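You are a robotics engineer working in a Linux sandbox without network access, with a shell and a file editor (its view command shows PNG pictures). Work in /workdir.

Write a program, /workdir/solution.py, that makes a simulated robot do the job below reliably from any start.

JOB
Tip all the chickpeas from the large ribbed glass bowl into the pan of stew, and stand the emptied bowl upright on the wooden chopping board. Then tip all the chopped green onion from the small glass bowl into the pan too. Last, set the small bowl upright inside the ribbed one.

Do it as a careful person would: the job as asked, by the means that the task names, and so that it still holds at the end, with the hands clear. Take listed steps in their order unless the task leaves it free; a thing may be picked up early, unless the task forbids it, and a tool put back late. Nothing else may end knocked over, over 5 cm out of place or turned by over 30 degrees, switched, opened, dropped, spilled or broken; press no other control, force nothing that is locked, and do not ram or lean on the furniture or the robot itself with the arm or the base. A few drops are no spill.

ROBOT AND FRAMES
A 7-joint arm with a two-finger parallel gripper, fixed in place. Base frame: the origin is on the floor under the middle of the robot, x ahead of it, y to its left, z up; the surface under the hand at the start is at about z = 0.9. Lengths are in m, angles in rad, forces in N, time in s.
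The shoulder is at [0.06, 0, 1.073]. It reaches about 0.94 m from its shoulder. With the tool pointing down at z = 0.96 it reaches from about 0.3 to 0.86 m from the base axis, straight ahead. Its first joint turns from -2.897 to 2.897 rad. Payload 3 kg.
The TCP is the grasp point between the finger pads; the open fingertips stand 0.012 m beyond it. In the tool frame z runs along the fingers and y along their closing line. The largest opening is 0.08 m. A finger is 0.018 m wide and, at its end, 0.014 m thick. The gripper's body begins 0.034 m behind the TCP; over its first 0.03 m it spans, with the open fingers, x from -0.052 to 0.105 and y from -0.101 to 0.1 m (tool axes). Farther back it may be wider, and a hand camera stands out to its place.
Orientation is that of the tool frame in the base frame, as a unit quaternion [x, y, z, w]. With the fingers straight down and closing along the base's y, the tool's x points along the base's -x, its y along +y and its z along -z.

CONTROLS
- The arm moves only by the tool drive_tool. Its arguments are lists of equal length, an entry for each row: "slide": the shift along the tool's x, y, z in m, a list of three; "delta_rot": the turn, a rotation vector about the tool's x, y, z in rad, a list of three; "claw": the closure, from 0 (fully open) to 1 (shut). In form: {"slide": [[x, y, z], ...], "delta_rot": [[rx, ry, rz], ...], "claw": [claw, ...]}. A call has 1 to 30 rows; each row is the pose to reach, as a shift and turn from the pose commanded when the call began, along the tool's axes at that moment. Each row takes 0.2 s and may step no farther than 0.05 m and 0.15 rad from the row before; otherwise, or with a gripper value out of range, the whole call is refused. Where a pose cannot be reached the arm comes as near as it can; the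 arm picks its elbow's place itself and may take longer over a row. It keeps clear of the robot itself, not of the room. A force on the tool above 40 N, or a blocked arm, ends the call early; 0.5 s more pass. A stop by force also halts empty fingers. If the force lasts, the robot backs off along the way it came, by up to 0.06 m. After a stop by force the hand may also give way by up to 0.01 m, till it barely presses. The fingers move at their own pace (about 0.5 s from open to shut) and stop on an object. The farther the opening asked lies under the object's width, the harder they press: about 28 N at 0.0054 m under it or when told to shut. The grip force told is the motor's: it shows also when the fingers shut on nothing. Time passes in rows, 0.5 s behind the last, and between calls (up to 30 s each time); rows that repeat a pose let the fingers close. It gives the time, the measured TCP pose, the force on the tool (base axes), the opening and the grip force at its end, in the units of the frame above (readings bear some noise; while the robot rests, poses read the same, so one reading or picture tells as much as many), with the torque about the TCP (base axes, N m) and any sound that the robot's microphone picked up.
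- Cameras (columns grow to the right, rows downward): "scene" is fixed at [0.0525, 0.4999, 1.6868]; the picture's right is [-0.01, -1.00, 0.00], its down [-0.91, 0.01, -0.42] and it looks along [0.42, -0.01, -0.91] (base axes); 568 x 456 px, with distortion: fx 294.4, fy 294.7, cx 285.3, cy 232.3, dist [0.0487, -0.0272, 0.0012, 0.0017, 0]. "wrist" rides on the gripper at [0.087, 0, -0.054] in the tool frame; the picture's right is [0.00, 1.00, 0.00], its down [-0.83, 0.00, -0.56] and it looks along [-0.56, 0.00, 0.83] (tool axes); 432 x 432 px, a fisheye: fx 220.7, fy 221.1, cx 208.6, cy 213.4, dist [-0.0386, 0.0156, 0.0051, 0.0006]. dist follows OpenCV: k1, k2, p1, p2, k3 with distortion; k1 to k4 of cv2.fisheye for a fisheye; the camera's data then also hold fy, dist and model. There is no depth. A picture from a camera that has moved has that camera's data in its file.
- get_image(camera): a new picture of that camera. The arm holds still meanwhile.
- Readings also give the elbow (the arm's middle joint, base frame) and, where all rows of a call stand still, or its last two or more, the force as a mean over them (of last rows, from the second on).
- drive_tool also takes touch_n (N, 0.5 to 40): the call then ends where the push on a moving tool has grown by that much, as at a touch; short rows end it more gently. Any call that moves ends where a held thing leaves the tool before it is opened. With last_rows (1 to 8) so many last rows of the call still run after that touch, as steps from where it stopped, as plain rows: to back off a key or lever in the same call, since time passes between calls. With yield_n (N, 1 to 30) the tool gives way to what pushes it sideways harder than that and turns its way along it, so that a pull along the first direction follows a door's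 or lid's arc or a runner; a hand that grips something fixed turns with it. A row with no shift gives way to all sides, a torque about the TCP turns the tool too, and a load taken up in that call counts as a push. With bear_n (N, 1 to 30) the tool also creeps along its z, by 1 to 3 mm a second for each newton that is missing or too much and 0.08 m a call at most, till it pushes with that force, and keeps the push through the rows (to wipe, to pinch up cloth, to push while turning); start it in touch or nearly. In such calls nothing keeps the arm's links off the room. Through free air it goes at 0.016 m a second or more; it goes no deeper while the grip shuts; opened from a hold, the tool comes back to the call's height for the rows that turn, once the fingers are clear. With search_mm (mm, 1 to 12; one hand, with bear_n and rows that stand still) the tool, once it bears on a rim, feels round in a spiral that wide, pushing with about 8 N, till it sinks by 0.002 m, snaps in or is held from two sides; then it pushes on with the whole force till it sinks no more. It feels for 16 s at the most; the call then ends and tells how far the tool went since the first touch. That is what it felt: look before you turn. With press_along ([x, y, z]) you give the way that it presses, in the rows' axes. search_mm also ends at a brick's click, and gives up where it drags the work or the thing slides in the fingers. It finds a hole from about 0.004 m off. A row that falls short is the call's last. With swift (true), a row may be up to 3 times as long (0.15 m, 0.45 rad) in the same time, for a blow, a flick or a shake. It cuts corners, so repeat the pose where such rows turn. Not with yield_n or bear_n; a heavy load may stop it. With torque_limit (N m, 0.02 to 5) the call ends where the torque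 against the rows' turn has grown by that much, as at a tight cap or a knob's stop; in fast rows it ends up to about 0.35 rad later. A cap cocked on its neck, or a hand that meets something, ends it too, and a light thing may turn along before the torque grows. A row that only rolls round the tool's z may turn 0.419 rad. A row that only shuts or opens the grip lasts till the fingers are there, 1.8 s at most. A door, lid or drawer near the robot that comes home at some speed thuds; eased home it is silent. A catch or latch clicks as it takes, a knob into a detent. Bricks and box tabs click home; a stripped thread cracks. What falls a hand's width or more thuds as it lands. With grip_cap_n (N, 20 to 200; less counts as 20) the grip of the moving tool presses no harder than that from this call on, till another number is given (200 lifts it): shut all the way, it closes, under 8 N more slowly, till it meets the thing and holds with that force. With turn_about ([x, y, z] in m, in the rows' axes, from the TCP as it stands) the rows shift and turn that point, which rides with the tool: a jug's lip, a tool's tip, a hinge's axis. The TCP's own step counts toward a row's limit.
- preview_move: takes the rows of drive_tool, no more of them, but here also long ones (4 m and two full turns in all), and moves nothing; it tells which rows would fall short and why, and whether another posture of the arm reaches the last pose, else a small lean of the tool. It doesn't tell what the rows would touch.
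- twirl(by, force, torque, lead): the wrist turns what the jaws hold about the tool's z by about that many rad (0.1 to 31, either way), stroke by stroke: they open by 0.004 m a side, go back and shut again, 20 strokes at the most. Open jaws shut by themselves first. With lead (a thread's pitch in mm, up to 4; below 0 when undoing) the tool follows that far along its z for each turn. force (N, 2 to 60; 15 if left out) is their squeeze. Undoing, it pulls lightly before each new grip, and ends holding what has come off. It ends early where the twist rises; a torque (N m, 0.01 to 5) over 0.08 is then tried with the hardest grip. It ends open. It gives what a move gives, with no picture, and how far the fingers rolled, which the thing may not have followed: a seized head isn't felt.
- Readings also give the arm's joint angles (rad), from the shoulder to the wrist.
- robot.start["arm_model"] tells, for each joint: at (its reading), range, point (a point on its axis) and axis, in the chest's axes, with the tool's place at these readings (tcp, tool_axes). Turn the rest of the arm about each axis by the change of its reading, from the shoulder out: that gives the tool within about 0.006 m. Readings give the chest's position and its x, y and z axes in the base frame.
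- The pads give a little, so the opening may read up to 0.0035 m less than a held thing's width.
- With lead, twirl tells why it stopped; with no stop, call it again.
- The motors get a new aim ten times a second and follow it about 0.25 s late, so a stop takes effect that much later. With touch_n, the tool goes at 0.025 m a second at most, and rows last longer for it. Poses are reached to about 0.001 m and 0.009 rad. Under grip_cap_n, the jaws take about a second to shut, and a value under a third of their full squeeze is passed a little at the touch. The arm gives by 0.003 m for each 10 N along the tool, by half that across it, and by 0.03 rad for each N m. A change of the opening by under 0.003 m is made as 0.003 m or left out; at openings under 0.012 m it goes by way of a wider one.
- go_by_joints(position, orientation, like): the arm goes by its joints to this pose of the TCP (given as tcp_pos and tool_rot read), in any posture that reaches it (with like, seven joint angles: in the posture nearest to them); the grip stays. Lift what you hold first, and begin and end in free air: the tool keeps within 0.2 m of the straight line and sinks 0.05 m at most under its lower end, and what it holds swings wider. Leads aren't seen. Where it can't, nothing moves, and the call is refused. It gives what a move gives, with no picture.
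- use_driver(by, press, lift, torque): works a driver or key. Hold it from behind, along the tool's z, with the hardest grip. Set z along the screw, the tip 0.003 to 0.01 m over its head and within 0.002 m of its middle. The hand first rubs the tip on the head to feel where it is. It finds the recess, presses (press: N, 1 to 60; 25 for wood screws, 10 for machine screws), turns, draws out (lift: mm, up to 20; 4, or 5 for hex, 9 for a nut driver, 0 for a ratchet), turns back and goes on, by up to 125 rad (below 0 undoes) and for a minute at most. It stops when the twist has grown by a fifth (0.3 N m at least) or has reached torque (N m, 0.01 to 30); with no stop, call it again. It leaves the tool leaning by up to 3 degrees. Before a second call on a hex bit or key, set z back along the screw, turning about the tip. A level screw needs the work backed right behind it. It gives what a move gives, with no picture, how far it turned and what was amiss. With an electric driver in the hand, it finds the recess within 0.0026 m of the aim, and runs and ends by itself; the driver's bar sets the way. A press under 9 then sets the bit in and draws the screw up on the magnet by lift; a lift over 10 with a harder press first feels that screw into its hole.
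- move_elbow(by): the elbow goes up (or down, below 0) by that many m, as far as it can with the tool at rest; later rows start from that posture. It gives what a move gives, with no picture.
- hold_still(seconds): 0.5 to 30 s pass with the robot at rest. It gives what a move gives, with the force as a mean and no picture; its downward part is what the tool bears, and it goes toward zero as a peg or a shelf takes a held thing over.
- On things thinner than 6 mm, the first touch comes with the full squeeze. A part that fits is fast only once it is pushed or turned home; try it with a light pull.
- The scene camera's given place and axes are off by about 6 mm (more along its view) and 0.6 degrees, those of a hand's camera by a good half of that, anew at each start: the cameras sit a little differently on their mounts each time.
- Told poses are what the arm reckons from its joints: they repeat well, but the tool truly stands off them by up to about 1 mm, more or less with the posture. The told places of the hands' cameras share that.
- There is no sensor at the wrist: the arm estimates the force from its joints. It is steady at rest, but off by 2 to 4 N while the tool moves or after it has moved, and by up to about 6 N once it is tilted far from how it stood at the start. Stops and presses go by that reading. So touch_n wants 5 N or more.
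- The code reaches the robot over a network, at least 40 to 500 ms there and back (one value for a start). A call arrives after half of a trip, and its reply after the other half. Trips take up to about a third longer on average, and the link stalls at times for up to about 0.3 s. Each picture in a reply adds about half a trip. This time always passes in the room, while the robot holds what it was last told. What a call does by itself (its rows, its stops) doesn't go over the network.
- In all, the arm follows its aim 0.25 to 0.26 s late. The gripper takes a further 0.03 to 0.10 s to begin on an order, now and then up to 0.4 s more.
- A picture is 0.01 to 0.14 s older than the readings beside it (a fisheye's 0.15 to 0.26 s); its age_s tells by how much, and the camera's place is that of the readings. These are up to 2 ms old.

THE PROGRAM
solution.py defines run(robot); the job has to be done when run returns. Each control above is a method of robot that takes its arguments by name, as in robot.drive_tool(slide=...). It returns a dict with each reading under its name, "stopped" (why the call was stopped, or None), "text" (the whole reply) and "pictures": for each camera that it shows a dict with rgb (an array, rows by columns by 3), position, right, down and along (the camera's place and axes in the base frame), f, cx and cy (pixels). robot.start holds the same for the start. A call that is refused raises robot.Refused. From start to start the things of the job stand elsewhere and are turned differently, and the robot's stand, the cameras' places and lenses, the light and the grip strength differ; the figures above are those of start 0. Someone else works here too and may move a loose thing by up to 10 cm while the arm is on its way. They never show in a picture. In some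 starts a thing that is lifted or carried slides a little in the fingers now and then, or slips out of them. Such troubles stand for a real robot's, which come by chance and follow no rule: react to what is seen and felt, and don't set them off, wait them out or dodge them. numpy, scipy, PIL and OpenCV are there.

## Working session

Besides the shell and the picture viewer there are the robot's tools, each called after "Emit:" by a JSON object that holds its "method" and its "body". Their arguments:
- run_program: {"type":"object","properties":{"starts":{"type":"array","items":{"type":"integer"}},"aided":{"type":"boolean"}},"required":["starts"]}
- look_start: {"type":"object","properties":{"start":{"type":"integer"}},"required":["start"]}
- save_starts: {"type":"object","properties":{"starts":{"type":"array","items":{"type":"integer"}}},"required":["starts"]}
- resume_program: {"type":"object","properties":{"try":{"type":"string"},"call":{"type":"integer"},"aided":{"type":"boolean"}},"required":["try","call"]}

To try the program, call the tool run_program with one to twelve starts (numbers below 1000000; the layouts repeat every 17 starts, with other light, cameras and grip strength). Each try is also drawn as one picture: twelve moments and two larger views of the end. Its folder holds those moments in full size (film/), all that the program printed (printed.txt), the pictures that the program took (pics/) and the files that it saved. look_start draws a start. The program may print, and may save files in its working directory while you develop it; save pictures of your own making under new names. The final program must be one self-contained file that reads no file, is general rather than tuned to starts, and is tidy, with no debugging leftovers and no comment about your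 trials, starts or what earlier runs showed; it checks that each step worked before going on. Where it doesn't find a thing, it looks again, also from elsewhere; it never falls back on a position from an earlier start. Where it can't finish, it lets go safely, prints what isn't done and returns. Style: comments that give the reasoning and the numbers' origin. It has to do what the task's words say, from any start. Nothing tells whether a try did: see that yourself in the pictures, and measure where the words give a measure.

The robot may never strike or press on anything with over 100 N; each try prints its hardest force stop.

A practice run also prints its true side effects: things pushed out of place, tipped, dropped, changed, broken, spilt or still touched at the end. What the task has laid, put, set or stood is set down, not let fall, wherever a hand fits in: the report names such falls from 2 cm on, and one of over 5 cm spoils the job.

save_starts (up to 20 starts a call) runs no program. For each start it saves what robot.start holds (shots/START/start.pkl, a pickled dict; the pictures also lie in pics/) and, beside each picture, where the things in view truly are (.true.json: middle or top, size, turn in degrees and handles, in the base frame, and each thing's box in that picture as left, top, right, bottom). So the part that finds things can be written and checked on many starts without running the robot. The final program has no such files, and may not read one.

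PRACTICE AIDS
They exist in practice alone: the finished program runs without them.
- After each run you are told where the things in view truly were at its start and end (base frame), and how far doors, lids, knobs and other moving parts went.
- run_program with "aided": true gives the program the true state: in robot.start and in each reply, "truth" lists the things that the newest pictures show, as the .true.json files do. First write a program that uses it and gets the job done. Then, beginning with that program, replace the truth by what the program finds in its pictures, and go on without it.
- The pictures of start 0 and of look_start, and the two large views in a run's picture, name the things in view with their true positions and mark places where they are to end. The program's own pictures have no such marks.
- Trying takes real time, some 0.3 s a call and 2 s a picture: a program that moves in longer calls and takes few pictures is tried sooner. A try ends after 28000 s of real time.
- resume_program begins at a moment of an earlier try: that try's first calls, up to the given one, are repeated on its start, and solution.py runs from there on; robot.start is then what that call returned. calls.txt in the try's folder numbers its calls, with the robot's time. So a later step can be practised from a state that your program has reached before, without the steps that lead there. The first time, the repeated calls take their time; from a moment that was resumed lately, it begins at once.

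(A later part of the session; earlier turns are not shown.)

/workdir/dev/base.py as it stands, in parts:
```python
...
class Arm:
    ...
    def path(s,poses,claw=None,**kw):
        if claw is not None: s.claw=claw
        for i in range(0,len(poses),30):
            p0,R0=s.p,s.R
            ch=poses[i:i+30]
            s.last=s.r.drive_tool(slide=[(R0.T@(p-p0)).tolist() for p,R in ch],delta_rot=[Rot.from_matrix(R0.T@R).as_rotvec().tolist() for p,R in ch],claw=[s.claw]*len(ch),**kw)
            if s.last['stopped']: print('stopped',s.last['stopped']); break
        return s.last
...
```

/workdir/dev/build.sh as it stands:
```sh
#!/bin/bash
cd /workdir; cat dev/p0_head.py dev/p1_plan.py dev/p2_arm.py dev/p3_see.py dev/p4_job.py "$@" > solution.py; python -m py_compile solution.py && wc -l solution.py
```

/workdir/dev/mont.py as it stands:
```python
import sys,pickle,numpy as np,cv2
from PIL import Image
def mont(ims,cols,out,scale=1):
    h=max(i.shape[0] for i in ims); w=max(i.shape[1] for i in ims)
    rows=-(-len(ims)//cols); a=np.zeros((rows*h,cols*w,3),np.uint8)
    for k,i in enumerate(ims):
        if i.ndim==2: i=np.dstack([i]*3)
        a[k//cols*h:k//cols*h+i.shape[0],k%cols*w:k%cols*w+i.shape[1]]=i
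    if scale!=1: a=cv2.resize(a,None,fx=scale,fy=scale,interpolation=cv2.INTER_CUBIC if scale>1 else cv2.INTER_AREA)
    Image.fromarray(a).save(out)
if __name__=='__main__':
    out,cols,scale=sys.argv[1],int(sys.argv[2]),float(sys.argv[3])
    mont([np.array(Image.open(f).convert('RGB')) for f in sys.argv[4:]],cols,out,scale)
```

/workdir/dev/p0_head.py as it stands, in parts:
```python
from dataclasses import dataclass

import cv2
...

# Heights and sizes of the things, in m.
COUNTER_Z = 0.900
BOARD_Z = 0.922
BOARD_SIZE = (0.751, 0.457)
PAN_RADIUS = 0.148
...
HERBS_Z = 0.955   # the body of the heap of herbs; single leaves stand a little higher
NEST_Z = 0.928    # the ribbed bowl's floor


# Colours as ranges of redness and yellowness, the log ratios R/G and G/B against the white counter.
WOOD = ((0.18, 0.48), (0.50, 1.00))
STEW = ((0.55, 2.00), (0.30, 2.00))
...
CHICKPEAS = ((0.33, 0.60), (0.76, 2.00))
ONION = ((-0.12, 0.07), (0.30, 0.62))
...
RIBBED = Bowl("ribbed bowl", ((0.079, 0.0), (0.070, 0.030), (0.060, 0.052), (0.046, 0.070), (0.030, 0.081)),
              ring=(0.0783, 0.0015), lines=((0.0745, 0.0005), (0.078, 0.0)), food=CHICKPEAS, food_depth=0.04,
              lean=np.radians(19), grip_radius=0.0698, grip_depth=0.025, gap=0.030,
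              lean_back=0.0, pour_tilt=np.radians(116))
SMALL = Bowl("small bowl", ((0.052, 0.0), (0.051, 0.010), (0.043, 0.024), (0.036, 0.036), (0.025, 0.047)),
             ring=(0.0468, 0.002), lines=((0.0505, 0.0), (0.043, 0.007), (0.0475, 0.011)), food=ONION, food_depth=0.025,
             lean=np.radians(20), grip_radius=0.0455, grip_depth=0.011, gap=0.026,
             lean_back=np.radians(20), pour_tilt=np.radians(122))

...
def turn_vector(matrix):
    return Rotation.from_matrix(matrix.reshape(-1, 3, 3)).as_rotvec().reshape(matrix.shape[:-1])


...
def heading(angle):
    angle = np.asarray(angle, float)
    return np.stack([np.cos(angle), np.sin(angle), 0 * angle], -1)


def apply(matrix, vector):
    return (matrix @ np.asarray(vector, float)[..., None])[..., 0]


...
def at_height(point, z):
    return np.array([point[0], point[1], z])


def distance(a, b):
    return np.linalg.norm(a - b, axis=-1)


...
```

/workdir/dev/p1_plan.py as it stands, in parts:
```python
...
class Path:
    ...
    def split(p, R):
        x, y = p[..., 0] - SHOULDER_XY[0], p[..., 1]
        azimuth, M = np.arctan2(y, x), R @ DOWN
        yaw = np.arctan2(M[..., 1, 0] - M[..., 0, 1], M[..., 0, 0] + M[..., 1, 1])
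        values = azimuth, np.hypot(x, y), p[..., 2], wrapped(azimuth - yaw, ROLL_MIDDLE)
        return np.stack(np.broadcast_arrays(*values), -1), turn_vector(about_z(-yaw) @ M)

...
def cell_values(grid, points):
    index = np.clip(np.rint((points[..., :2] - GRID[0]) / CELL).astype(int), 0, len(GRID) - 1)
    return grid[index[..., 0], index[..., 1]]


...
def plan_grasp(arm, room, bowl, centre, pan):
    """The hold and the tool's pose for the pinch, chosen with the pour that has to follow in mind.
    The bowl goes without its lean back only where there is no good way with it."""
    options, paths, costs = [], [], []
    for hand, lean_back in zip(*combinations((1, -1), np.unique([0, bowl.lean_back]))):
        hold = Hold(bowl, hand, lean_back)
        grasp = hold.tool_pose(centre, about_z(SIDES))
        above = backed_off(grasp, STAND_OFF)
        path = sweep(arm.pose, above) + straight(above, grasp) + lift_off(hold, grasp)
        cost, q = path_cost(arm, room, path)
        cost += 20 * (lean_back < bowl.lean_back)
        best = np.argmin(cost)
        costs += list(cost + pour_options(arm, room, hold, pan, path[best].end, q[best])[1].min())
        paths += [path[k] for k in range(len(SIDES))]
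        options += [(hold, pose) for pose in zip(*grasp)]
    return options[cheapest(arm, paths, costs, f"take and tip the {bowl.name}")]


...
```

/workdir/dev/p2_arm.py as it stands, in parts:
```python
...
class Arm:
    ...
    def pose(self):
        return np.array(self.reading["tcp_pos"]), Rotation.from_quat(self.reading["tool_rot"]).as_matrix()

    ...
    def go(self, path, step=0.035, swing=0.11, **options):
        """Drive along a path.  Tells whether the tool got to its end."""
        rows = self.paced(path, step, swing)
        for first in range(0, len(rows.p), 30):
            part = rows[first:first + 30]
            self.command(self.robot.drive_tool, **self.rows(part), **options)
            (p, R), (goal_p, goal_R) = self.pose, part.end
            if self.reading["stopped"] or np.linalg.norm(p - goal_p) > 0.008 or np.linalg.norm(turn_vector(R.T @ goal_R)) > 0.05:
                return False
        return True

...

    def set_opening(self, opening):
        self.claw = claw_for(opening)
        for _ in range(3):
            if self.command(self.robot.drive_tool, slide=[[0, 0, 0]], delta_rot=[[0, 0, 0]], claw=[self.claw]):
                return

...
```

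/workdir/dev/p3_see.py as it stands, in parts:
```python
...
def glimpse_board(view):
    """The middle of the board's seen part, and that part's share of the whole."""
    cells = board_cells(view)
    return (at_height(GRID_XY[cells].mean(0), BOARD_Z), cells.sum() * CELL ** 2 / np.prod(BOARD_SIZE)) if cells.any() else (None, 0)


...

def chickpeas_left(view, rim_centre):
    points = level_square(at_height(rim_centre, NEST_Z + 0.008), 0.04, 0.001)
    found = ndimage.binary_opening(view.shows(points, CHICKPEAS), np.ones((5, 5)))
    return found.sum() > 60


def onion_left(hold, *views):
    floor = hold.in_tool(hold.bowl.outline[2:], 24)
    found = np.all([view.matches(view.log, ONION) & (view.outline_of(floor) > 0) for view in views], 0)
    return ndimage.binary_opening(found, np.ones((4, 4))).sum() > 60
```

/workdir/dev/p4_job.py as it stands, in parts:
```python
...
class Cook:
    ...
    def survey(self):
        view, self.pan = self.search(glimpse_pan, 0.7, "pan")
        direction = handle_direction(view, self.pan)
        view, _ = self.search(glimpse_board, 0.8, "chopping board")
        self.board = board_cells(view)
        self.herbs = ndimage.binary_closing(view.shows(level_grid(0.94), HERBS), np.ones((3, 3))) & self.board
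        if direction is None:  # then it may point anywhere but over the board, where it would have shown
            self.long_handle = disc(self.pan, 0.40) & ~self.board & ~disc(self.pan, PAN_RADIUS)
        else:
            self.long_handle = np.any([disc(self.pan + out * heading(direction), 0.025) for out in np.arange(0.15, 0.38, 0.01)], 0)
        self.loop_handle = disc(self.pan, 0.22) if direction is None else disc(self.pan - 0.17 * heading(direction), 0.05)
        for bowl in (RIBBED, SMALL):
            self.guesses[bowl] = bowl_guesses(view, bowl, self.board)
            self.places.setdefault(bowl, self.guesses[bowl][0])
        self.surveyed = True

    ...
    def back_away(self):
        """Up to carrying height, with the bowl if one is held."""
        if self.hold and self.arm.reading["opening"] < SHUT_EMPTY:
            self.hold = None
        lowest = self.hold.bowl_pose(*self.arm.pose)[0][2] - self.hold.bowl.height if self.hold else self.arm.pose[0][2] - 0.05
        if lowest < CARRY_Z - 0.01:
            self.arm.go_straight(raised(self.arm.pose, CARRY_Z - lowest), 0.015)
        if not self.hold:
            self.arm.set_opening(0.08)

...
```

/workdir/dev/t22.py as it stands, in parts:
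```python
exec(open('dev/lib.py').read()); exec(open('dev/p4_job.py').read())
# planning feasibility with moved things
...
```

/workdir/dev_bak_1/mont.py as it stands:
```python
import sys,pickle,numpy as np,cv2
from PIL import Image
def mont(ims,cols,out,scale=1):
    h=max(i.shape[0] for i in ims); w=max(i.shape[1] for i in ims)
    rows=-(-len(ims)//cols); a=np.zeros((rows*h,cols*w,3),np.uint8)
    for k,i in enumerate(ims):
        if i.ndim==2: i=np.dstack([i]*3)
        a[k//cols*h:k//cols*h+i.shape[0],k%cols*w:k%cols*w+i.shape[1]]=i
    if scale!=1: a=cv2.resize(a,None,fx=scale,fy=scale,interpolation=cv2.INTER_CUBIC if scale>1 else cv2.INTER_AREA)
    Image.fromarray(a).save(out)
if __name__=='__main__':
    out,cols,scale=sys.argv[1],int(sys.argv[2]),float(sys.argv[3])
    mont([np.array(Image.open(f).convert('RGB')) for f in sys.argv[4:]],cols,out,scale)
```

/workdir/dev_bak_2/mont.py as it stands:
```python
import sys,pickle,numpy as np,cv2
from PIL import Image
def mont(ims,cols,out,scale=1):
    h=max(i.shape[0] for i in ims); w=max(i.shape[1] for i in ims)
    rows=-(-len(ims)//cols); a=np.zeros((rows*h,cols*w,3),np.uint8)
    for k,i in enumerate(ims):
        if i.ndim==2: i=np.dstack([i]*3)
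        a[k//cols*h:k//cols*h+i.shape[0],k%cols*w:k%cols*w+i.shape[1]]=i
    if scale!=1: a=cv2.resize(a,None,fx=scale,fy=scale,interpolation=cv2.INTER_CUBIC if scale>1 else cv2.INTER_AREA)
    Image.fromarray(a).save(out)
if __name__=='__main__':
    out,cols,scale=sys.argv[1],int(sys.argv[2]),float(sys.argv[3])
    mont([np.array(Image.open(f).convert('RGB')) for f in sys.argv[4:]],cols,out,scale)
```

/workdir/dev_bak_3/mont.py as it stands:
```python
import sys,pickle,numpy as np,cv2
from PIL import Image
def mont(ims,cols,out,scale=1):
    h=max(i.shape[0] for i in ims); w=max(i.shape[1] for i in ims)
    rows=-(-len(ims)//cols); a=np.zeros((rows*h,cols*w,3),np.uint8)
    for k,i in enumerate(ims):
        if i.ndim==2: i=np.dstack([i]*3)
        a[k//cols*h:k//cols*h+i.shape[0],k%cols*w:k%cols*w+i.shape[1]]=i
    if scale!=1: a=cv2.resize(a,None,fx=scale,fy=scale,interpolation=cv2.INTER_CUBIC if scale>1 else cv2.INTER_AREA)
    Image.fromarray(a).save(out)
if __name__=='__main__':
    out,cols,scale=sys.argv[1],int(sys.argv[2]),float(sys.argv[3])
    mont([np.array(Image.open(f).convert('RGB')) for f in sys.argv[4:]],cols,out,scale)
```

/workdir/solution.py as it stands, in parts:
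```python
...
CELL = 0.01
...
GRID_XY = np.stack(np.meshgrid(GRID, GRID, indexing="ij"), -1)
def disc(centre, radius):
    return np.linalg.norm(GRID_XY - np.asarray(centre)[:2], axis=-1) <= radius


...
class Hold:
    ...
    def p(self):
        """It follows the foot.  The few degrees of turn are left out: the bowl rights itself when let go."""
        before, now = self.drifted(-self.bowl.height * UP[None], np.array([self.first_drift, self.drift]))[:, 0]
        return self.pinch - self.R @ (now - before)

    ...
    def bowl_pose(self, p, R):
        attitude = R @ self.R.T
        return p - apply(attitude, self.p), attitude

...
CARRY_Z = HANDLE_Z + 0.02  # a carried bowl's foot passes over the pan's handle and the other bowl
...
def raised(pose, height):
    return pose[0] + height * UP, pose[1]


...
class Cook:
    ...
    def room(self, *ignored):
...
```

View /tmp/t41.png

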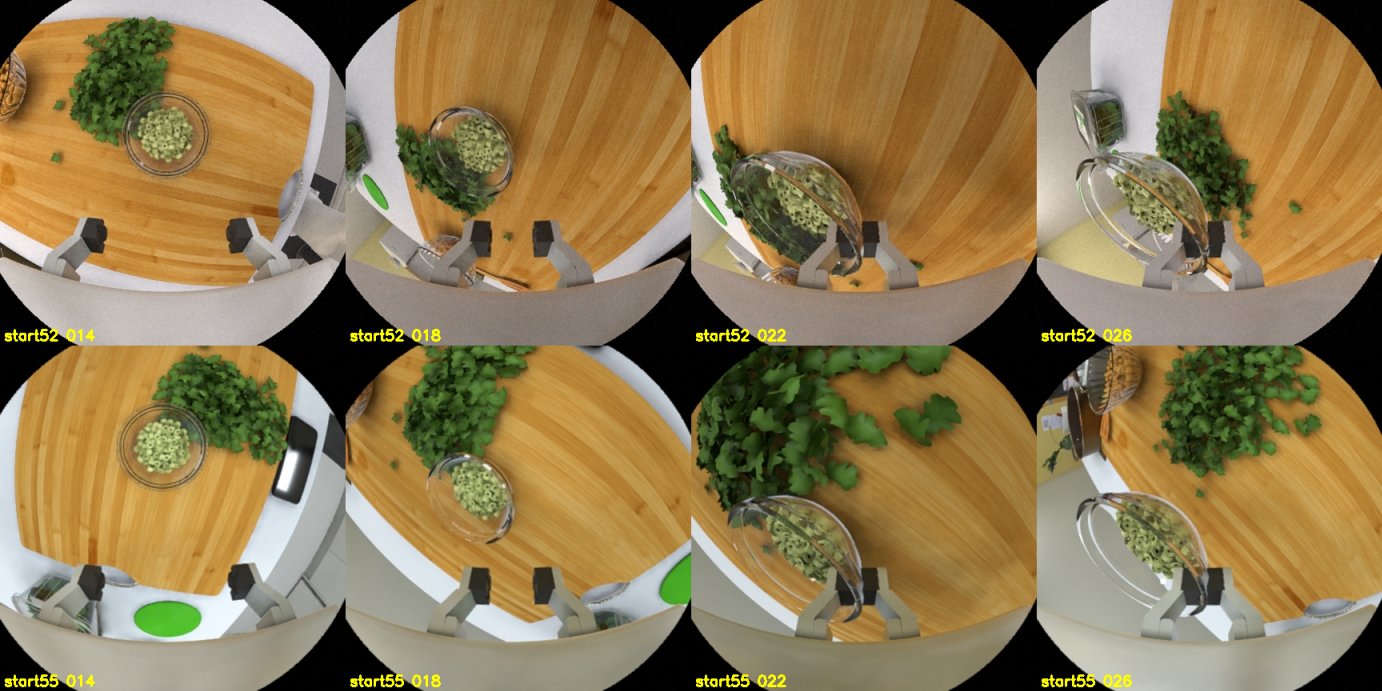

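```bash
cd /workdir; python - <<'E'
def sub(f,a,b):
    s=open(f).read(); assert s.count(a)==1,(f,a); open(f,'w').write(s.replace(a,b))
sub('dev/p0_head.py','from dataclasses import dataclass\n','''"""Tips the chickpeas and the green onion into the pan, and nests the two emptied bowls on the board.

The hand camera finds the pan, the board and the bowls' glass rims.  Each bowl is pinched by its wall,
on a side from which the arm can also carry it and tip it: every move is picked from many candidates by
a model of the arm and a height map of the counter.  Each step is checked by sight and by feel; one
that went wrong is taken up again from what is then in the fingers and in view.

Lengths are in m, angles in rad and places in the base frame, unless a name or comment says otherwise.
"""
from dataclasses import dataclass
''')
sub('dev/p0_head.py','# Heights and sizes of the things, in m.','# Measured heights and sizes of the things.  Where they stand is found in the pictures.')
sub('dev/p0_head.py',"""bowl's floor


# Colours as ranges of redness and yellowness, the log ratios R/G and G/B against the white counter.
""","""bowl's floor

# Colours as ranges of redness and yellowness, the log ratios R/G and G/B.  They are taken against the
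# white counter, which cancels a camera's brightness and colour cast.
""")
sub('dev/p1_plan.py','''        cost += 20 * (lean_back < bowl.lean_back)
''','''        fingertip = grasp[0] + apply(grasp[1], [0, hand * (bowl.gap / 2 + 0.014), 0.012])  # the outer one
        cost += 5 * (cell_values(room.near_top, fingertip) > fingertip[:, 2]) + 20 * (lean_back < bowl.lean_back)
''')
sub('dev/p1_plan.py','''    The bowl goes without its lean back only where there is no good way with it."""''','''    The outer finger had better stay out of the herbs, and the bowl goes without its lean back only
    where there is no good way with it."""''')
sub('dev/p3_see.py','''def chickpeas_left(view, rim_centre):
''','''def chickpeas_left(view, rim_centre):
    """Whether their colour fills 60 square mm of the standing bowl's floor, less than one chickpea does."""
''')
sub('dev/p3_see.py','''def onion_left(hold, *views):
''','''def onion_left(hold, *views):
    """Whether its colour shows at one place of the held bowl in all views; what lies behind the glass moves."""
''')
sub('dev/p2_arm.py','''    def set_opening(self, opening):
''','''    def set_opening(self, opening):
        """A row that only moves the grip lasts till the fingers are there."""
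''')
E
python dev/t22.py 042_start{20,39,46,47} 043_start{51,55} 2>&1 | cut -c1-400; dev/build.sh; python -m pyflakes solution.py 2>&1 | head; awk 'length>125' solution.py | cut -c1-80; grep -n -i -E 'truth|debug|pickle|open\(|trial|start [0-9]' solution.py
```

```text
042_start20 15 ['putdown shift 0.003', 'sma90@0.92: take and tip the small bowl'] 11111111111111
042_start39 13 ['putdown shift 0.002'] 1111111111111
042_start46 15 ['putdown shift 0.004'] 111001111111111
042_start47 16 ['putdown shift 0.004'] 1111111111111011
043_start51 15 ['putdown shift 0.004'] 111111111111111
043_start55 15 ['putdown shift 0.002'] 111111111111111
1181 solution.py
python3.13: No module named pyflakes
            if self.reading["stopped"] or np.linalg.norm(p - goal_p) > 0.008 or 
    return (at_height(GRID_XY[cells].mean(0), BOARD_Z), cells.sum() * CELL ** 2 
            self.long_handle = np.any([disc(self.pan + out * heading(direction),
        lowest = self.hold.bowl_pose(*self.arm.pose)[0][2] - self.hold.bowl.heig
```

```bash
cd /workdir; python - <<'E'
def sub(f,a,b):
    s=open(f).read(); assert s.count(a)==1,(f,a); open(f,'w').write(s.replace(a,b))
sub('dev/p2_arm.py','''            if self.reading["stopped"] or np.linalg.norm(p - goal_p) > 0.008 or np.linalg.norm(turn_vector(R.T @ goal_R)) > 0.05:
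''','''            # Poses are reached to 0.001 m and 0.009 rad; several times that means it has fallen short.
            short = distance(p, goal_p) > 0.008 or np.linalg.norm(turn_vector(R.T @ goal_R)) > 0.05
            if self.reading["stopped"] or short:
''')
sub('dev/p3_see.py','''    return (at_height(GRID_XY[cells].mean(0), BOARD_Z), cells.sum() * CELL ** 2 / np.prod(BOARD_SIZE)) if cells.any() else (None, 0)
''','''    if not cells.any():
        return None, 0
    return at_height(GRID_XY[cells].mean(0), BOARD_Z), cells.sum() * CELL ** 2 / np.prod(BOARD_SIZE)
''')
sub('dev/p4_job.py','''            self.long_handle = np.any([disc(self.pan + out * heading(direction), 0.025) for out in np.arange(0.15, 0.38, 0.01)], 0)
        self.loop_handle = disc(self.pan, 0.22) if direction is None else disc(self.pan - 0.17 * heading(direction), 0.05)
''','''            line = self.pan + np.arange(0.15, 0.38, 0.01)[:, None] * heading(direction)
            self.long_handle = np.any([disc(point, 0.025) for point in line], 0)
            self.loop_handle = disc(self.pan - 0.17 * heading(direction), 0.05)
''')
sub('dev/p4_job.py','''& ~disc(self.pan, PAN_RADIUS)
        else:''','''& ~disc(self.pan, PAN_RADIUS)
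            self.loop_handle = disc(self.pan, 0.22)
        else:''')
sub('dev/p4_job.py','''        lowest = self.hold.bowl_pose(*self.arm.pose)[0][2] - self.hold.bowl.height if self.hold else self.arm.pose[0][2] - 0.05
''','''        p, R = self.arm.pose
        lowest = self.hold.bowl_pose(p, R)[0][2] - self.hold.bowl.height if self.hold else p[2] - 0.05
''')
sub('dev/p4_job.py','''raised(self.arm.pose, CARRY_Z - lowest), 0.015)''','''raised((p, R), CARRY_Z - lowest), 0.015)''')
sub('dev/p0_head.py','''             ring=(0.0468, 0.002), lines=((0.0505, 0.0), (0.043, 0.007), (0.0475, 0.011)), food=ONION, food_depth=0.025,
''','''             ring=(0.0468, 0.002), lines=((0.0505, 0.0), (0.043, 0.007), (0.0475, 0.011)),
             food=ONION, food_depth=0.025,
''')
sub('dev/p0_head.py','''              ring=(0.0783, 0.0015), lines=((0.0745, 0.0005), (0.078, 0.0)), food=CHICKPEAS, food_depth=0.04,
''','''              ring=(0.0783, 0.0015), lines=((0.0745, 0.0005), (0.078, 0.0)),
              food=CHICKPEAS, food_depth=0.04,
''')
E
dev/build.sh; awk 'length>120 {print NR": "length}' solution.py; python dev/t22.py 042_start39 | cut -c1-200
```

```text
1190 solution.py
264: 123
269: 121
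782: 125
1107: 123
042_start39 13 ['putdown shift 0.002'] 1111111111111
```

Emit:
{"method": "run_program", "body": {"starts": [100,101,102,103,104,105,106,107,108,109,110,111], "aided": false}}

```text
start 100: the program ran to its end; ended at 192 s after 95 calls; force stops 0; side effects: none; picture: runs/045_start100/film.png
truly, at the start (base frame, m): ribbed glass bowl middle [0.317, 0.532, 0.963], turned -35.0 degrees; saute pan middle [0.647, 0.443, 0.966], turned -146.0 degrees; bamboo chopping board middle [0.214, 0.745, 0.911], turned -45.0 degrees; small glass bowl middle [0.117, 0.779, 0.946], turned -45.0 degrees; chickpea bowl top [0.317, 0.532, 0.928], turned -35.0 degrees; phone middle [-0.007, 0.57, 0.905], turned -43.0 degrees
truly, at the end (base frame, m): ribbed glass bowl middle [0.315, 0.523, 0.963], turned 14.0 degrees; saute pan middle [0.647, 0.443, 0.966], turned -146.0 degrees; bamboo chopping board middle [0.214, 0.745, 0.911], turned -45.0 degrees; small glass bowl middle [0.314, 0.519, 0.952], turned -134.0 degrees; chickpea bowl top [0.315, 0.523, 0.928], turned 14.0 degrees
truly, parts that move: pepper mill head turns from 0 (shut) to 360 (open) degrees: -0 at the start, -0 to -0 on the way, -0 at the end; hob power key slides from 0 (shut) to 2 (open) mm: -0 at the start, -0 to -0 on the way, -0 at the end; rear zone key slides from 0 (shut) to 2 (open) mm: -0 at the start, -0 to -0 on the way, -0 at the end; front zone key slides from 0 (shut) to 2 (open) mm: -0 at the start, -0 to -0 on the way, -0 at the end; minus key slides from 0 (shut) to 2 (open) mm: -0 at the start, -0 to -0 on the way, -0 at the end; plus key slides from 0 (shut) to 2 (open) mm: -0 at the start, -0 to -0 on the way, -0 at the end

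start 101: the program ran to its end; ended at 215 s after 96 calls; force stops 0; side effects: none; picture: runs/045_start101/film.png
truly, at the start (base frame, m): ribbed glass bowl middle [0.281, 0.497, 0.963], turned -35.0 degrees; saute pan middle [0.612, 0.407, 0.966], turned -146.0 degrees; bamboo chopping board middle [0.179, 0.71, 0.911], turned -45.0 degrees; small glass bowl middle [0.082, 0.744, 0.946], turned -45.0 degrees; chickpea bowl top [0.281, 0.497, 0.928], turned -35.0 degrees; phone middle [-0.043, 0.535, 0.905], turned -43.0 degrees
truly, at the end (base frame, m): ribbed glass bowl middle [0.281, 0.499, 0.963], turned -50.0 degrees; saute pan middle [0.612, 0.407, 0.966], turned -146.0 degrees; bamboo chopping board middle [0.179, 0.71, 0.911], turned -45.0 degrees; small glass bowl middle [0.279, 0.495, 0.952], turned -135.0 degrees; chickpea bowl top [0.281, 0.499, 0.928], turned -50.0 degrees
truly, parts that move: pepper mill head turns from 0 (shut) to 360 (open) degrees: -0 at the start, -0 to -0 on the way, -0 at the end; hob power key slides from 0 (shut) to 2 (open) mm: -0 at the start, -0 to -0 on the way, -0 at the end; rear zone key slides from 0 (shut) to 2 (open) mm: -0 at the start, -0 to -0 on the way, -0 at the end; front zone key slides from 0 (shut) to 2 (open) mm: -0 at the start, -0 to -0 on the way, -0 at the end; minus key slides from 0 (shut) to 2 (open) mm: -0 at the start, -0 to -0 on the way, -0 at the end; plus key slides from 0 (shut) to 2 (open) mm: -0 at the start, -0 to -0 on the way, -0 at the end

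start 102: the program ran to its end; ended at 183 s after 96 calls; force stops 0; side effects: none; picture: runs/045_start102/film.png
truly, at the start (base frame, m): ribbed glass bowl middle [0.494, 0.118, 0.963], turned -112.0 degrees; saute pan middle [0.378, 0.724, 0.966], turned 33.0 degrees; bamboo chopping board middle [0.68, 0.265, 0.911], turned -122.0 degrees; small glass bowl middle [0.692, 0.367, 0.946], turned -122.0 degrees; silk flower bunch middle [0.009, 0.678, 1.044], turned 150.0 degrees; green vase middle [-0.03, 0.684, 0.966], turned 135.0 degrees
truly, at the end (base frame, m): ribbed glass bowl middle [0.499, 0.122, 0.963], turned -111.0 degrees; saute pan middle [0.378, 0.724, 0.966], turned 33.0 degrees; bamboo chopping board middle [0.68, 0.265, 0.911], turned -122.0 degrees; small glass bowl middle [0.498, 0.116, 0.952], turned -155.0 degrees; chickpea bowl top [0.499, 0.122, 0.928], turned -111.0 degrees
truly, parts that move: hob power key slides from 0 (shut) to 2 (open) mm: -0 at the start, -0 to -0 on the way, -0 at the end; pepper mill head turns from 0 (shut) to 360 (open) degrees: -0 at the start, -0 to -0 on the way, -0 at the end

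start 103: the program ran to its end; ended at 262 s after 136 calls; force stops 0; side effects: none; picture: runs/045_start103/film.png
truly, at the start (base frame, m): ribbed glass bowl middle [0.81, -0.121, 0.963], turned 12.0 degrees; saute pan middle [0.679, 0.445, 0.966], turned -11.0 degrees; bamboo chopping board middle [0.585, -0.048, 0.911], turned 2.0 degrees; small glass bowl middle [0.493, -0.095, 0.946], turned 2.0 degrees
truly, at the end (base frame, m): ribbed glass bowl middle [0.812, -0.12, 0.963], turned -96.0 degrees; saute pan middle [0.679, 0.445, 0.966], turned -11.0 degrees; bamboo chopping board middle [0.585, -0.048, 0.911], turned 2.0 degrees; small glass bowl middle [0.813, -0.12, 0.952], turned 77.0 degrees; chickpea bowl top [0.812, -0.12, 0.928], turned -96.0 degrees
truly, parts that move: pepper mill head turns from 0 (shut) to 360 (open) degrees: -0 at the start, -0 to -0 on the way, -0 at the end
Trying again: the ribbed bowl slides in the fingers.

start 104: the program ran to its end; ended at 199 s after 98 calls; force stops 0; side effects: none; picture: runs/045_start104/film.png
truly, at the start (base frame, m): ribbed glass bowl middle [0.791, -0.264, 0.963], turned 6.0 degrees; saute pan middle [0.68, 0.345, 0.966], turned -11.0 degrees; bamboo chopping board middle [0.573, -0.172, 0.911], turned -4.0 degrees; small glass bowl middle [0.477, -0.211, 0.946], turned -4.0 degrees
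truly, at the end (base frame, m): ribbed glass bowl middle [0.79, -0.267, 0.963], turned -21.0 degrees; saute pan middle [0.68, 0.345, 0.966], turned -12.0 degrees; bamboo chopping board middle [0.573, -0.172, 0.911], turned -4.0 degrees; small glass bowl middle [0.787, -0.266, 0.952], turned 105.0 degrees; chickpea bowl top [0.79, -0.267, 0.928], turned -21.0 degrees

start 105: the program ran to its end; ended at 302 s after 140 calls; force stops 0; side effects: none; picture: runs/045_start105/film.png
truly, at the start (base frame, m): ribbed glass bowl middle [0.281, 0.567, 0.963], turned -35.0 degrees; saute pan middle [0.612, 0.478, 0.966], turned -146.0 degrees; bamboo chopping board middle [0.179, 0.78, 0.911], turned -45.0 degrees; small glass bowl middle [0.082, 0.815, 0.946], turned -45.0 degrees; chickpea bowl top [0.281, 0.567, 0.928], turned -35.0 degrees; phone middle [-0.042, 0.605, 0.905], turned -43.0 degrees
truly, at the end (base frame, m): ribbed glass bowl middle [0.281, 0.569, 0.963], turned -50.0 degrees; saute pan middle [0.612, 0.478, 0.966], turned -147.0 degrees; bamboo chopping board middle [0.179, 0.78, 0.911], turned -45.0 degrees; small glass bowl middle [0.283, 0.569, 0.952], turned -3.0 degrees; chickpea bowl top [0.281, 0.569, 0.928], turned -50.0 degrees
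truly, parts that move: pepper mill head turns from 0 (shut) to 360 (open) degrees: -0 at the start, -0 to -0 on the way, -0 at the end; hob power key slides from 0 (shut) to 2 (open) mm: -0 at the start, -0 to -0 on the way, -0 at the end; rear zone key slides from 0 (shut) to 2 (open) mm: -0 at the start, -0 to -0 on the way, -0 at the end; front zone key slides from 0 (shut) to 2 (open) mm: -0 at the start, -0 to -0 on the way, -0 at the end; minus key slides from 0 (shut) to 2 (open) mm: -0 at the start, -0 to -0 on the way, -0 at the end; plus key slides from 0 (shut) to 2 (open) mm: -0 at the start, -0 to -0 on the way, -0 at the end
Trying again: the small bowl slides in the fingers.

start 106: the program ran to its end; ended at 208 s after 96 calls; force stops 0; side effects: none; picture: runs/045_start106/film.png
truly, at the start (base frame, m): ribbed glass bowl middle [0.5, 0.102, 0.963], turned -80.0 degrees; saute pan middle [0.67, -0.195, 0.966], turned 168.0 degrees; bamboo chopping board middle [0.579, 0.325, 0.911], turned -90.0 degrees; small glass bowl middle [0.534, 0.418, 0.946], turned -90.0 degrees; chickpea bowl top [0.5, 0.102, 0.928], turned -80.0 degrees; hob power key middle [0.382, -0.086, 0.904], slid to -0.0 (shut 0.0, open 0.002); rear zone key middle [0.382, -0.132, 0.904], slid to -0.0 (shut 0.0, open 0.002); front zone key middle [0.382, -0.178, 0.904], slid to -0.0 (shut 0.0, open 0.002); slotted wooden spatula middle [0.574, -0.006, 0.929], turned 3.0 degrees; minus key middle [0.382, -0.278, 0.904], slid to -0.0 (shut 0.0, open 0.002)
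truly, at the end (base frame, m): ribbed glass bowl middle [0.498, 0.1, 0.963], turned 132.0 degrees; saute pan middle [0.67, -0.195, 0.966], turned 168.0 degrees; bamboo chopping board middle [0.579, 0.325, 0.911], turned -90.0 degrees; small glass bowl middle [0.493, 0.105, 0.952], turned -105.0 degrees; chickpea bowl top [0.498, 0.1, 0.928], turned 132.0 degrees
truly, parts that move: hob power key slides from 0 (shut) to 2 (open) mm: -0 at the start, -0 to -0 on the way, -0 at the end; rear zone key slides from 0 (shut) to 2 (open) mm: -0 at the start, -0 to -0 on the way, -0 at the end; front zone key slides from 0 (shut) to 2 (open) mm: -0 at the start, -0 to -0 on the way, -0 at the end; minus key slides from 0 (shut) to 2 (open) mm: -0 at the start, -0 to -0 on the way, -0 at the end; pepper mill head turns from 0 (shut) to 360 (open) degrees: -0 at the start, -0 to -0 on the way, -0 at the end; plus key slides from 0 (shut) to 2 (open) mm: -0 at the start, -0 to -0 on the way, -0 at the end; top tool cabinet drawer slides from 0 (shut) to 475 (open) mm: 0 at the start, 0 to 0 on the way, 0 at the end; second tool cabinet drawer slides from 0 (shut) to 475 (open) mm: 0 at the start, 0 to 0 on the way, 0 at the end

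start 107: the program ran to its end; ended at 201 s after 99 calls; force stops 0; side effects: none; picture: runs/045_start107/film.png
truly, at the start (base frame, m): ribbed glass bowl middle [0.832, -0.239, 0.963], turned 9.0 degrees; saute pan middle [0.679, 0.445, 0.966], turned -11.0 degrees; bamboo chopping board middle [0.61, -0.158, 0.911], turned -1.0 degrees; small glass bowl middle [0.516, -0.201, 0.946], turned -1.0 degrees
truly, at the end (base frame, m): ribbed glass bowl middle [0.831, -0.235, 0.963], turned -35.0 degrees; saute pan middle [0.679, 0.445, 0.966], turned -11.0 degrees; bamboo chopping board middle [0.61, -0.158, 0.911], turned -1.0 degrees; small glass bowl middle [0.83, -0.237, 0.952], turned 135.0 degrees; chickpea bowl top [0.831, -0.235, 0.928], turned -35.0 degrees

start 108: the program ran to its end; ended at 224 s after 98 calls; force stops 0; side effects: none; picture: runs/045_start108/film.png
truly, at the start (base frame, m): ribbed glass bowl middle [0.317, 0.461, 0.963], turned -35.0 degrees; saute pan middle [0.647, 0.372, 0.966], turned -146.0 degrees; bamboo chopping board middle [0.214, 0.674, 0.911], turned -45.0 degrees; small glass bowl middle [0.117, 0.709, 0.946], turned -45.0 degrees; chickpea bowl top [0.317, 0.461, 0.928], turned -35.0 degrees; phone middle [-0.007, 0.499, 0.905], turned -43.0 degrees
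truly, at the end (base frame, m): ribbed glass bowl middle [0.321, 0.461, 0.963], turned 144.0 degrees; saute pan middle [0.647, 0.372, 0.966], turned -147.0 degrees; bamboo chopping board middle [0.214, 0.674, 0.911], turned -45.0 degrees; small glass bowl middle [0.323, 0.457, 0.952], turned -90.0 degrees; chickpea bowl top [0.321, 0.461, 0.928], turned 144.0 degrees
truly, parts that move: pepper mill head turns from 0 (shut) to 360 (open) degrees: -0 at the start, -0 to -0 on the way, -0 at the end; hob power key slides from 0 (shut) to 2 (open) mm: -0 at the start, -0 to -0 on the way, -0 at the end; rear zone key slides from 0 (shut) to 2 (open) mm: -0 at the start, -0 to -0 on the way, -0 at the end; front zone key slides from 0 (shut) to 2 (open) mm: -0 at the start, -0 to -0 on the way, -0 at the end; minus key slides from 0 (shut) to 2 (open) mm: -0 at the start, -0 to -0 on the way, -0 at the end; plus key slides from 0 (shut) to 2 (open) mm: -0 at the start, -0 to -0 on the way, -0 at the end

start 109: the program ran to its end; ended at 191 s after 96 calls; force stops 0; side effects: none; picture: runs/045_start109/film.png
truly, at the start (base frame, m): ribbed glass bowl middle [0.5, 0.152, 0.963], turned -80.0 degrees; saute pan middle [0.67, -0.145, 0.966], turned 168.0 degrees; bamboo chopping board middle [0.579, 0.375, 0.911], turned -90.0 degrees; small glass bowl middle [0.534, 0.468, 0.946], turned -90.0 degrees; chickpea bowl top [0.5, 0.152, 0.928], turned -80.0 degrees; slotted wooden spatula middle [0.574, 0.044, 0.929], turned 3.0 degrees
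truly, at the end (base frame, m): ribbed glass bowl middle [0.501, 0.15, 0.963], turned 130.0 degrees; saute pan middle [0.67, -0.145, 0.966], turned 168.0 degrees; bamboo chopping board middle [0.579, 0.375, 0.911], turned -90.0 degrees; small glass bowl middle [0.5, 0.149, 0.952], turned -153.0 degrees; chickpea bowl top [0.501, 0.15, 0.928], turned 130.0 degrees
truly, parts that move: pepper mill head turns from 0 (shut) to 360 (open) degrees: -0 at the start, -0 to -0 on the way, -0 at the end; hob power key slides from 0 (shut) to 2 (open) mm: -0 at the start, -0 to -0 on the way, -0 at the end; rear zone key slides from 0 (shut) to 2 (open) mm: -0 at the start, -0 to -0 on the way, -0 at the end; front zone key slides from 0 (shut) to 2 (open) mm: -0 at the start, -0 to -0 on the way, -0 at the end; plus key slides from 0 (shut) to 2 (open) mm: -0 at the start, -0 to -0 on the way, -0 at the end; minus key slides from 0 (shut) to 2 (open) mm: -0 at the start, -0 to -0 on the way, -0 at the end; top tool cabinet drawer slides from 0 (shut) to 475 (open) mm: 0 at the start, 0 to 0 on the way, 0 at the end

start 110: the program ran to its end; ended at 190 s after 98 calls; force stops 0; side effects: none; picture: runs/045_start110/film.png
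truly, at the start (base frame, m): ribbed glass bowl middle [0.246, 0.532, 0.963], turned -35.0 degrees; saute pan middle [0.576, 0.442, 0.966], turned -146.0 degrees; bamboo chopping board middle [0.144, 0.745, 0.911], turned -45.0 degrees; small glass bowl middle [0.047, 0.779, 0.946], turned -45.0 degrees; chickpea bowl top [0.246, 0.532, 0.928], turned -35.0 degrees; pepper mill head middle [0.675, 0.078, 1.177], turned to -0.0 degrees (shut 0.0, open 360.0); lid middle [0.679, 0.195, 0.986], turned -165.0 degrees; balsamic vinegar bottle stopper middle [0.828, 0.226, 1.193], turned -45.0 degrees; pepper mill middle [0.675, 0.078, 1.025], turned -45.0 degrees; minus key middle [0.431, 0.18, 0.904], slid to -0.0 (shut 0.0, open 0.002); plus key middle [0.462, 0.148, 0.904], slid to -0.0 (shut 0.0, open 0.002); olive oil bottle stopper middle [0.841, 0.135, 1.193], turned -45.0 degrees; front zone key middle [0.361, 0.25, 0.904], slid to -0.0 (shut 0.0, open 0.002); rear zone key middle [0.328, 0.283, 0.904], slid to -0.0 (shut 0.0, open 0.002); salt jar middle [0.679, 0.195, 0.945], turned -165.0 degrees; hob power key middle [0.296, 0.315, 0.904], slid to -0.0 (shut 0.0, open 0.002)
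truly, at the end (base frame, m): ribbed glass bowl middle [0.248, 0.529, 0.963], turned 116.0 degrees; saute pan middle [0.576, 0.442, 0.966], turned -147.0 degrees; bamboo chopping board middle [0.144, 0.745, 0.911], turned -45.0 degrees; small glass bowl middle [0.253, 0.527, 0.952], turned -90.0 degrees; chickpea bowl top [0.248, 0.529, 0.928], turned 116.0 degrees
truly, parts that move: pepper mill head turns from 0 (shut) to 360 (open) degrees: -0 at the start, -0 to -0 on the way, -0 at the end; minus key slides from 0 (shut) to 2 (open) mm: -0 at the start, -0 to -0 on the way, -0 at the end; plus key slides from 0 (shut) to 2 (open) mm: -0 at the start, -0 to -0 on the way, -0 at the end; front zone key slides from 0 (shut) to 2 (open) mm: -0 at the start, -0 to -0 on the way, -0 at the end; rear zone key slides from 0 (shut) to 2 (open) mm: -0 at the start, -0 to -0 on the way, -0 at the end; hob power key slides from 0 (shut) to 2 (open) mm: -0 at the start, -0 to -0 on the way, -0 at the end

start 111: the program ran to its end; ended at 329 s after 166 calls; force stops 0; side effects: spilled 35 ml or g; something was spilt; picture: runs/045_start111/film.png
truly, at the start (base frame, m): ribbed glass bowl middle [0.352, 0.497, 0.963], turned -35.0 degrees; saute pan middle [0.682, 0.407, 0.966], turned -146.0 degrees; bamboo chopping board middle [0.249, 0.71, 0.911], turned -45.0 degrees; small glass bowl middle [0.152, 0.744, 0.946], turned -45.0 degrees; chickpea bowl top [0.352, 0.497, 0.928], turned -35.0 degrees; pepper mill head middle [0.781, 0.043, 1.177], turned to -0.0 degrees (shut 0.0, open 360.0); minus key middle [0.537, 0.144, 0.904], slid to -0.0 (shut 0.0, open 0.002); plus key middle [0.568, 0.113, 0.904], slid to -0.0 (shut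 0.0, open 0.002); pepper mill middle [0.781, 0.043, 1.025], turned -45.0 degrees; lid middle [0.785, 0.16, 0.986], turned -165.0 degrees; front zone key middle [0.467, 0.215, 0.904], slid to -0.0 (shut 0.0, open 0.002); rear zone key middle [0.434, 0.248, 0.904], slid to -0.0 (shut 0.0, open 0.002); balsamic vinegar bottle stopper middle [0.934, 0.191, 1.193], turned -45.0 degrees; olive oil bottle stopper middle [0.947, 0.1, 1.193], turned -45.0 degrees; salt jar middle [0.785, 0.16, 0.945], turned -165.0 degrees; hob power key middle [0.402, 0.28, 0.904], slid to -0.0 (shut 0.0, open 0.002)
truly, at the end (base frame, m): ribbed glass bowl middle [0.352, 0.5, 0.963], turned 15.0 degrees; saute pan middle [0.682, 0.407, 0.966], turned -146.0 degrees; bamboo chopping board middle [0.249, 0.71, 0.911], turned -45.0 degrees; small glass bowl middle [0.35, 0.497, 0.952], turned 29.0 degrees; chickpea bowl top [0.352, 0.5, 0.928], turned 15.0 degrees
truly, parts that move: pepper mill head turns from 0 (shut) to 360 (open) degrees: -0 at the start, -0 to -0 on the way, -0 at the end; minus key slides from 0 (shut) to 2 (open) mm: -0 at the start, -0 to -0 on the way, -0 at the end; plus key slides from 0 (shut) to 2 (open) mm: -0 at the start, -0 to -0 on the way, -0 at the end; front zone key slides from 0 (shut) to 2 (open) mm: -0 at the start, -0 to -0 on the way, -0 at the end; rear zone key slides from 0 (shut) to 2 (open) mm: -0 at the start, -0 to -0 on the way, -0 at the end; hob power key slides from 0 (shut) to 2 (open) mm: -0 at the start, -0 to -0 on the way, -0 at the end
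Trying again: the ribbed bowl slides in the fingers.
Trying again: the ribbed bowl slides in the fingers.
```

View /workdir/runs/045_start111/film.png

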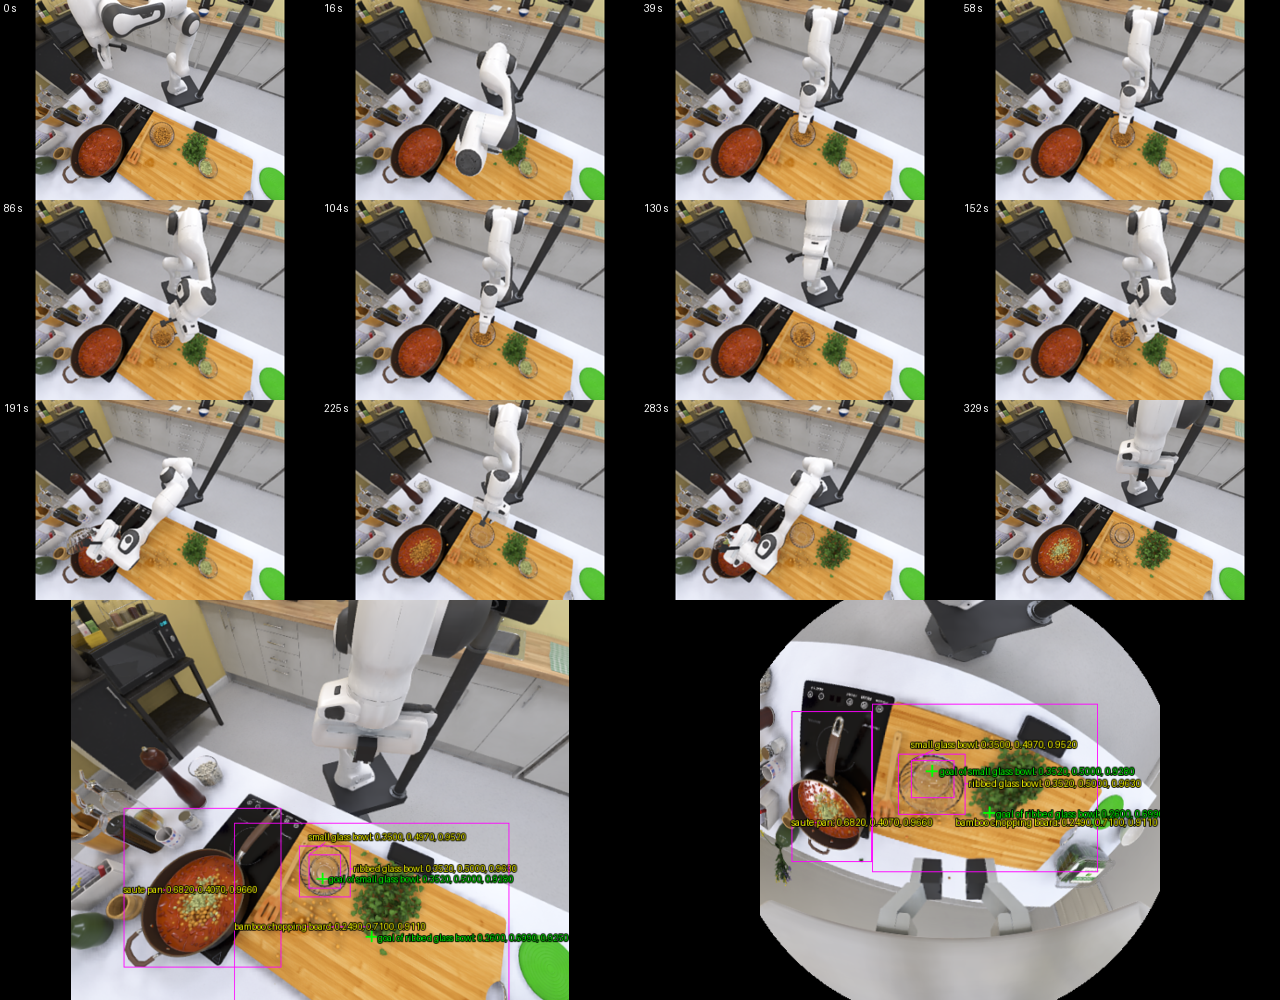

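```bash
cd /workdir; ls runs/045_start111 runs/045_start111/pics | head -80 | tr '\n' ' '; grep -n get_image runs/045_start111/calls.txt | tr '\n' ';'
```

```text
runs/045_start111: calls.txt film film.png pics printed.txt solution.py  runs/045_start111/pics: 000_scene.json 000_scene.png 000_wrist.json 000_wrist.png 004_wrist.json 004_wrist.png 008_wrist.json 008_wrist.png 013_wrist.json 013_wrist.png 019_wrist.json 019_wrist.png 024_wrist.json 024_wrist.png 029_wrist.json 029_wrist.png 034_wrist.json 034_wrist.png 050_wrist.json 050_wrist.png 054_wrist.json 054_wrist.png 059_wrist.json 059_wrist.png 064_wrist.json 064_wrist.png 069_wrist.json 069_wrist.png 074_wrist.json 074_wrist.png 079_wrist.json 079_wrist.png 095_wrist.json 095_wrist.png 099_wrist.json 099_wrist.png 104_wrist.json 104_wrist.png 108_wrist.json 108_wrist.png 113_wrist.json 113_wrist.png 118_wrist.json 118_wrist.png 123_wrist.json 123_wrist.png 127_wrist.json 127_wrist.png 137_wrist.json 137_wrist.png 150_wrist.json 150_wrist.png 154_wrist.json 154_wrist.png 159_wrist.json 159_wrist.png 163_wrist.json 163_wrist.png 168_wrist.json 168_wrist.png 172_wrist.json 172_wrist.png 178_wrist.json 178_wrist.png 186_wrist.json 186_wrist.png 191_wrist.json 191_wrist.png 201_wrist.json 201_wrist.png 4:4 5.3 s get_image;7:7 9.3 s get_image;11:11 15.5 s get_image;15:15 23.1 s get_image;19:19 28.5 s get_image;23:23 36.3 s get_image;27:27 43.9 s get_image;39:39 69.6 s get_image;42:42 73.7 s get_image;46:46 80.0 s get_image;50:50 87.6 s get_image;54:54 93.1 s get_image;58:58 101.1 s get_image;62:62 108.7 s get_image;74:74 134.3 s get_image;77:77 138.5 s get_image;81:81 144.7 s get_image;85:85 152.3 s get_image;89:89 157.8 s get_image;93:93 165.6 s get_image;97:97 173.4 s get_image;101:101 180.7 s get_image;108:108 202.2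 s get_image;119:119 225.7 s get_image;123:123 231.1 s get_image;127:127 238.1 s get_image;131:131 244.9 s get_image;135:135 252.9 s get_image;139:139 260.8 s get_image;144:144 271.9 s get_image;151:151 295.1 s get_image;155:155 302.2 s get_image;164:164 321.4 s get_image;
```

```bash
cd /workdir; cat > dev/mp.py <<'E'
import sys; sys.path.insert(0,'dev')
from mont import *
ims=[]
for f in sys.argv[4:]:
    im=cv2.imread(f)[...,::-1].copy(); cv2.putText(im,f.split('/')[-1][:3],(5,425),0,.6,(255,255,0),2); ims.append(im)
mont(ims,int(sys.argv[2]),sys.argv[1],float(sys.argv[3]))
E
python dev/mp.py /tmp/m.png 3 1.1 runs/045_start111/pics/{029,034,059,074,079,104,118,123,127}_wrist.png
```

```text
(no output)
```

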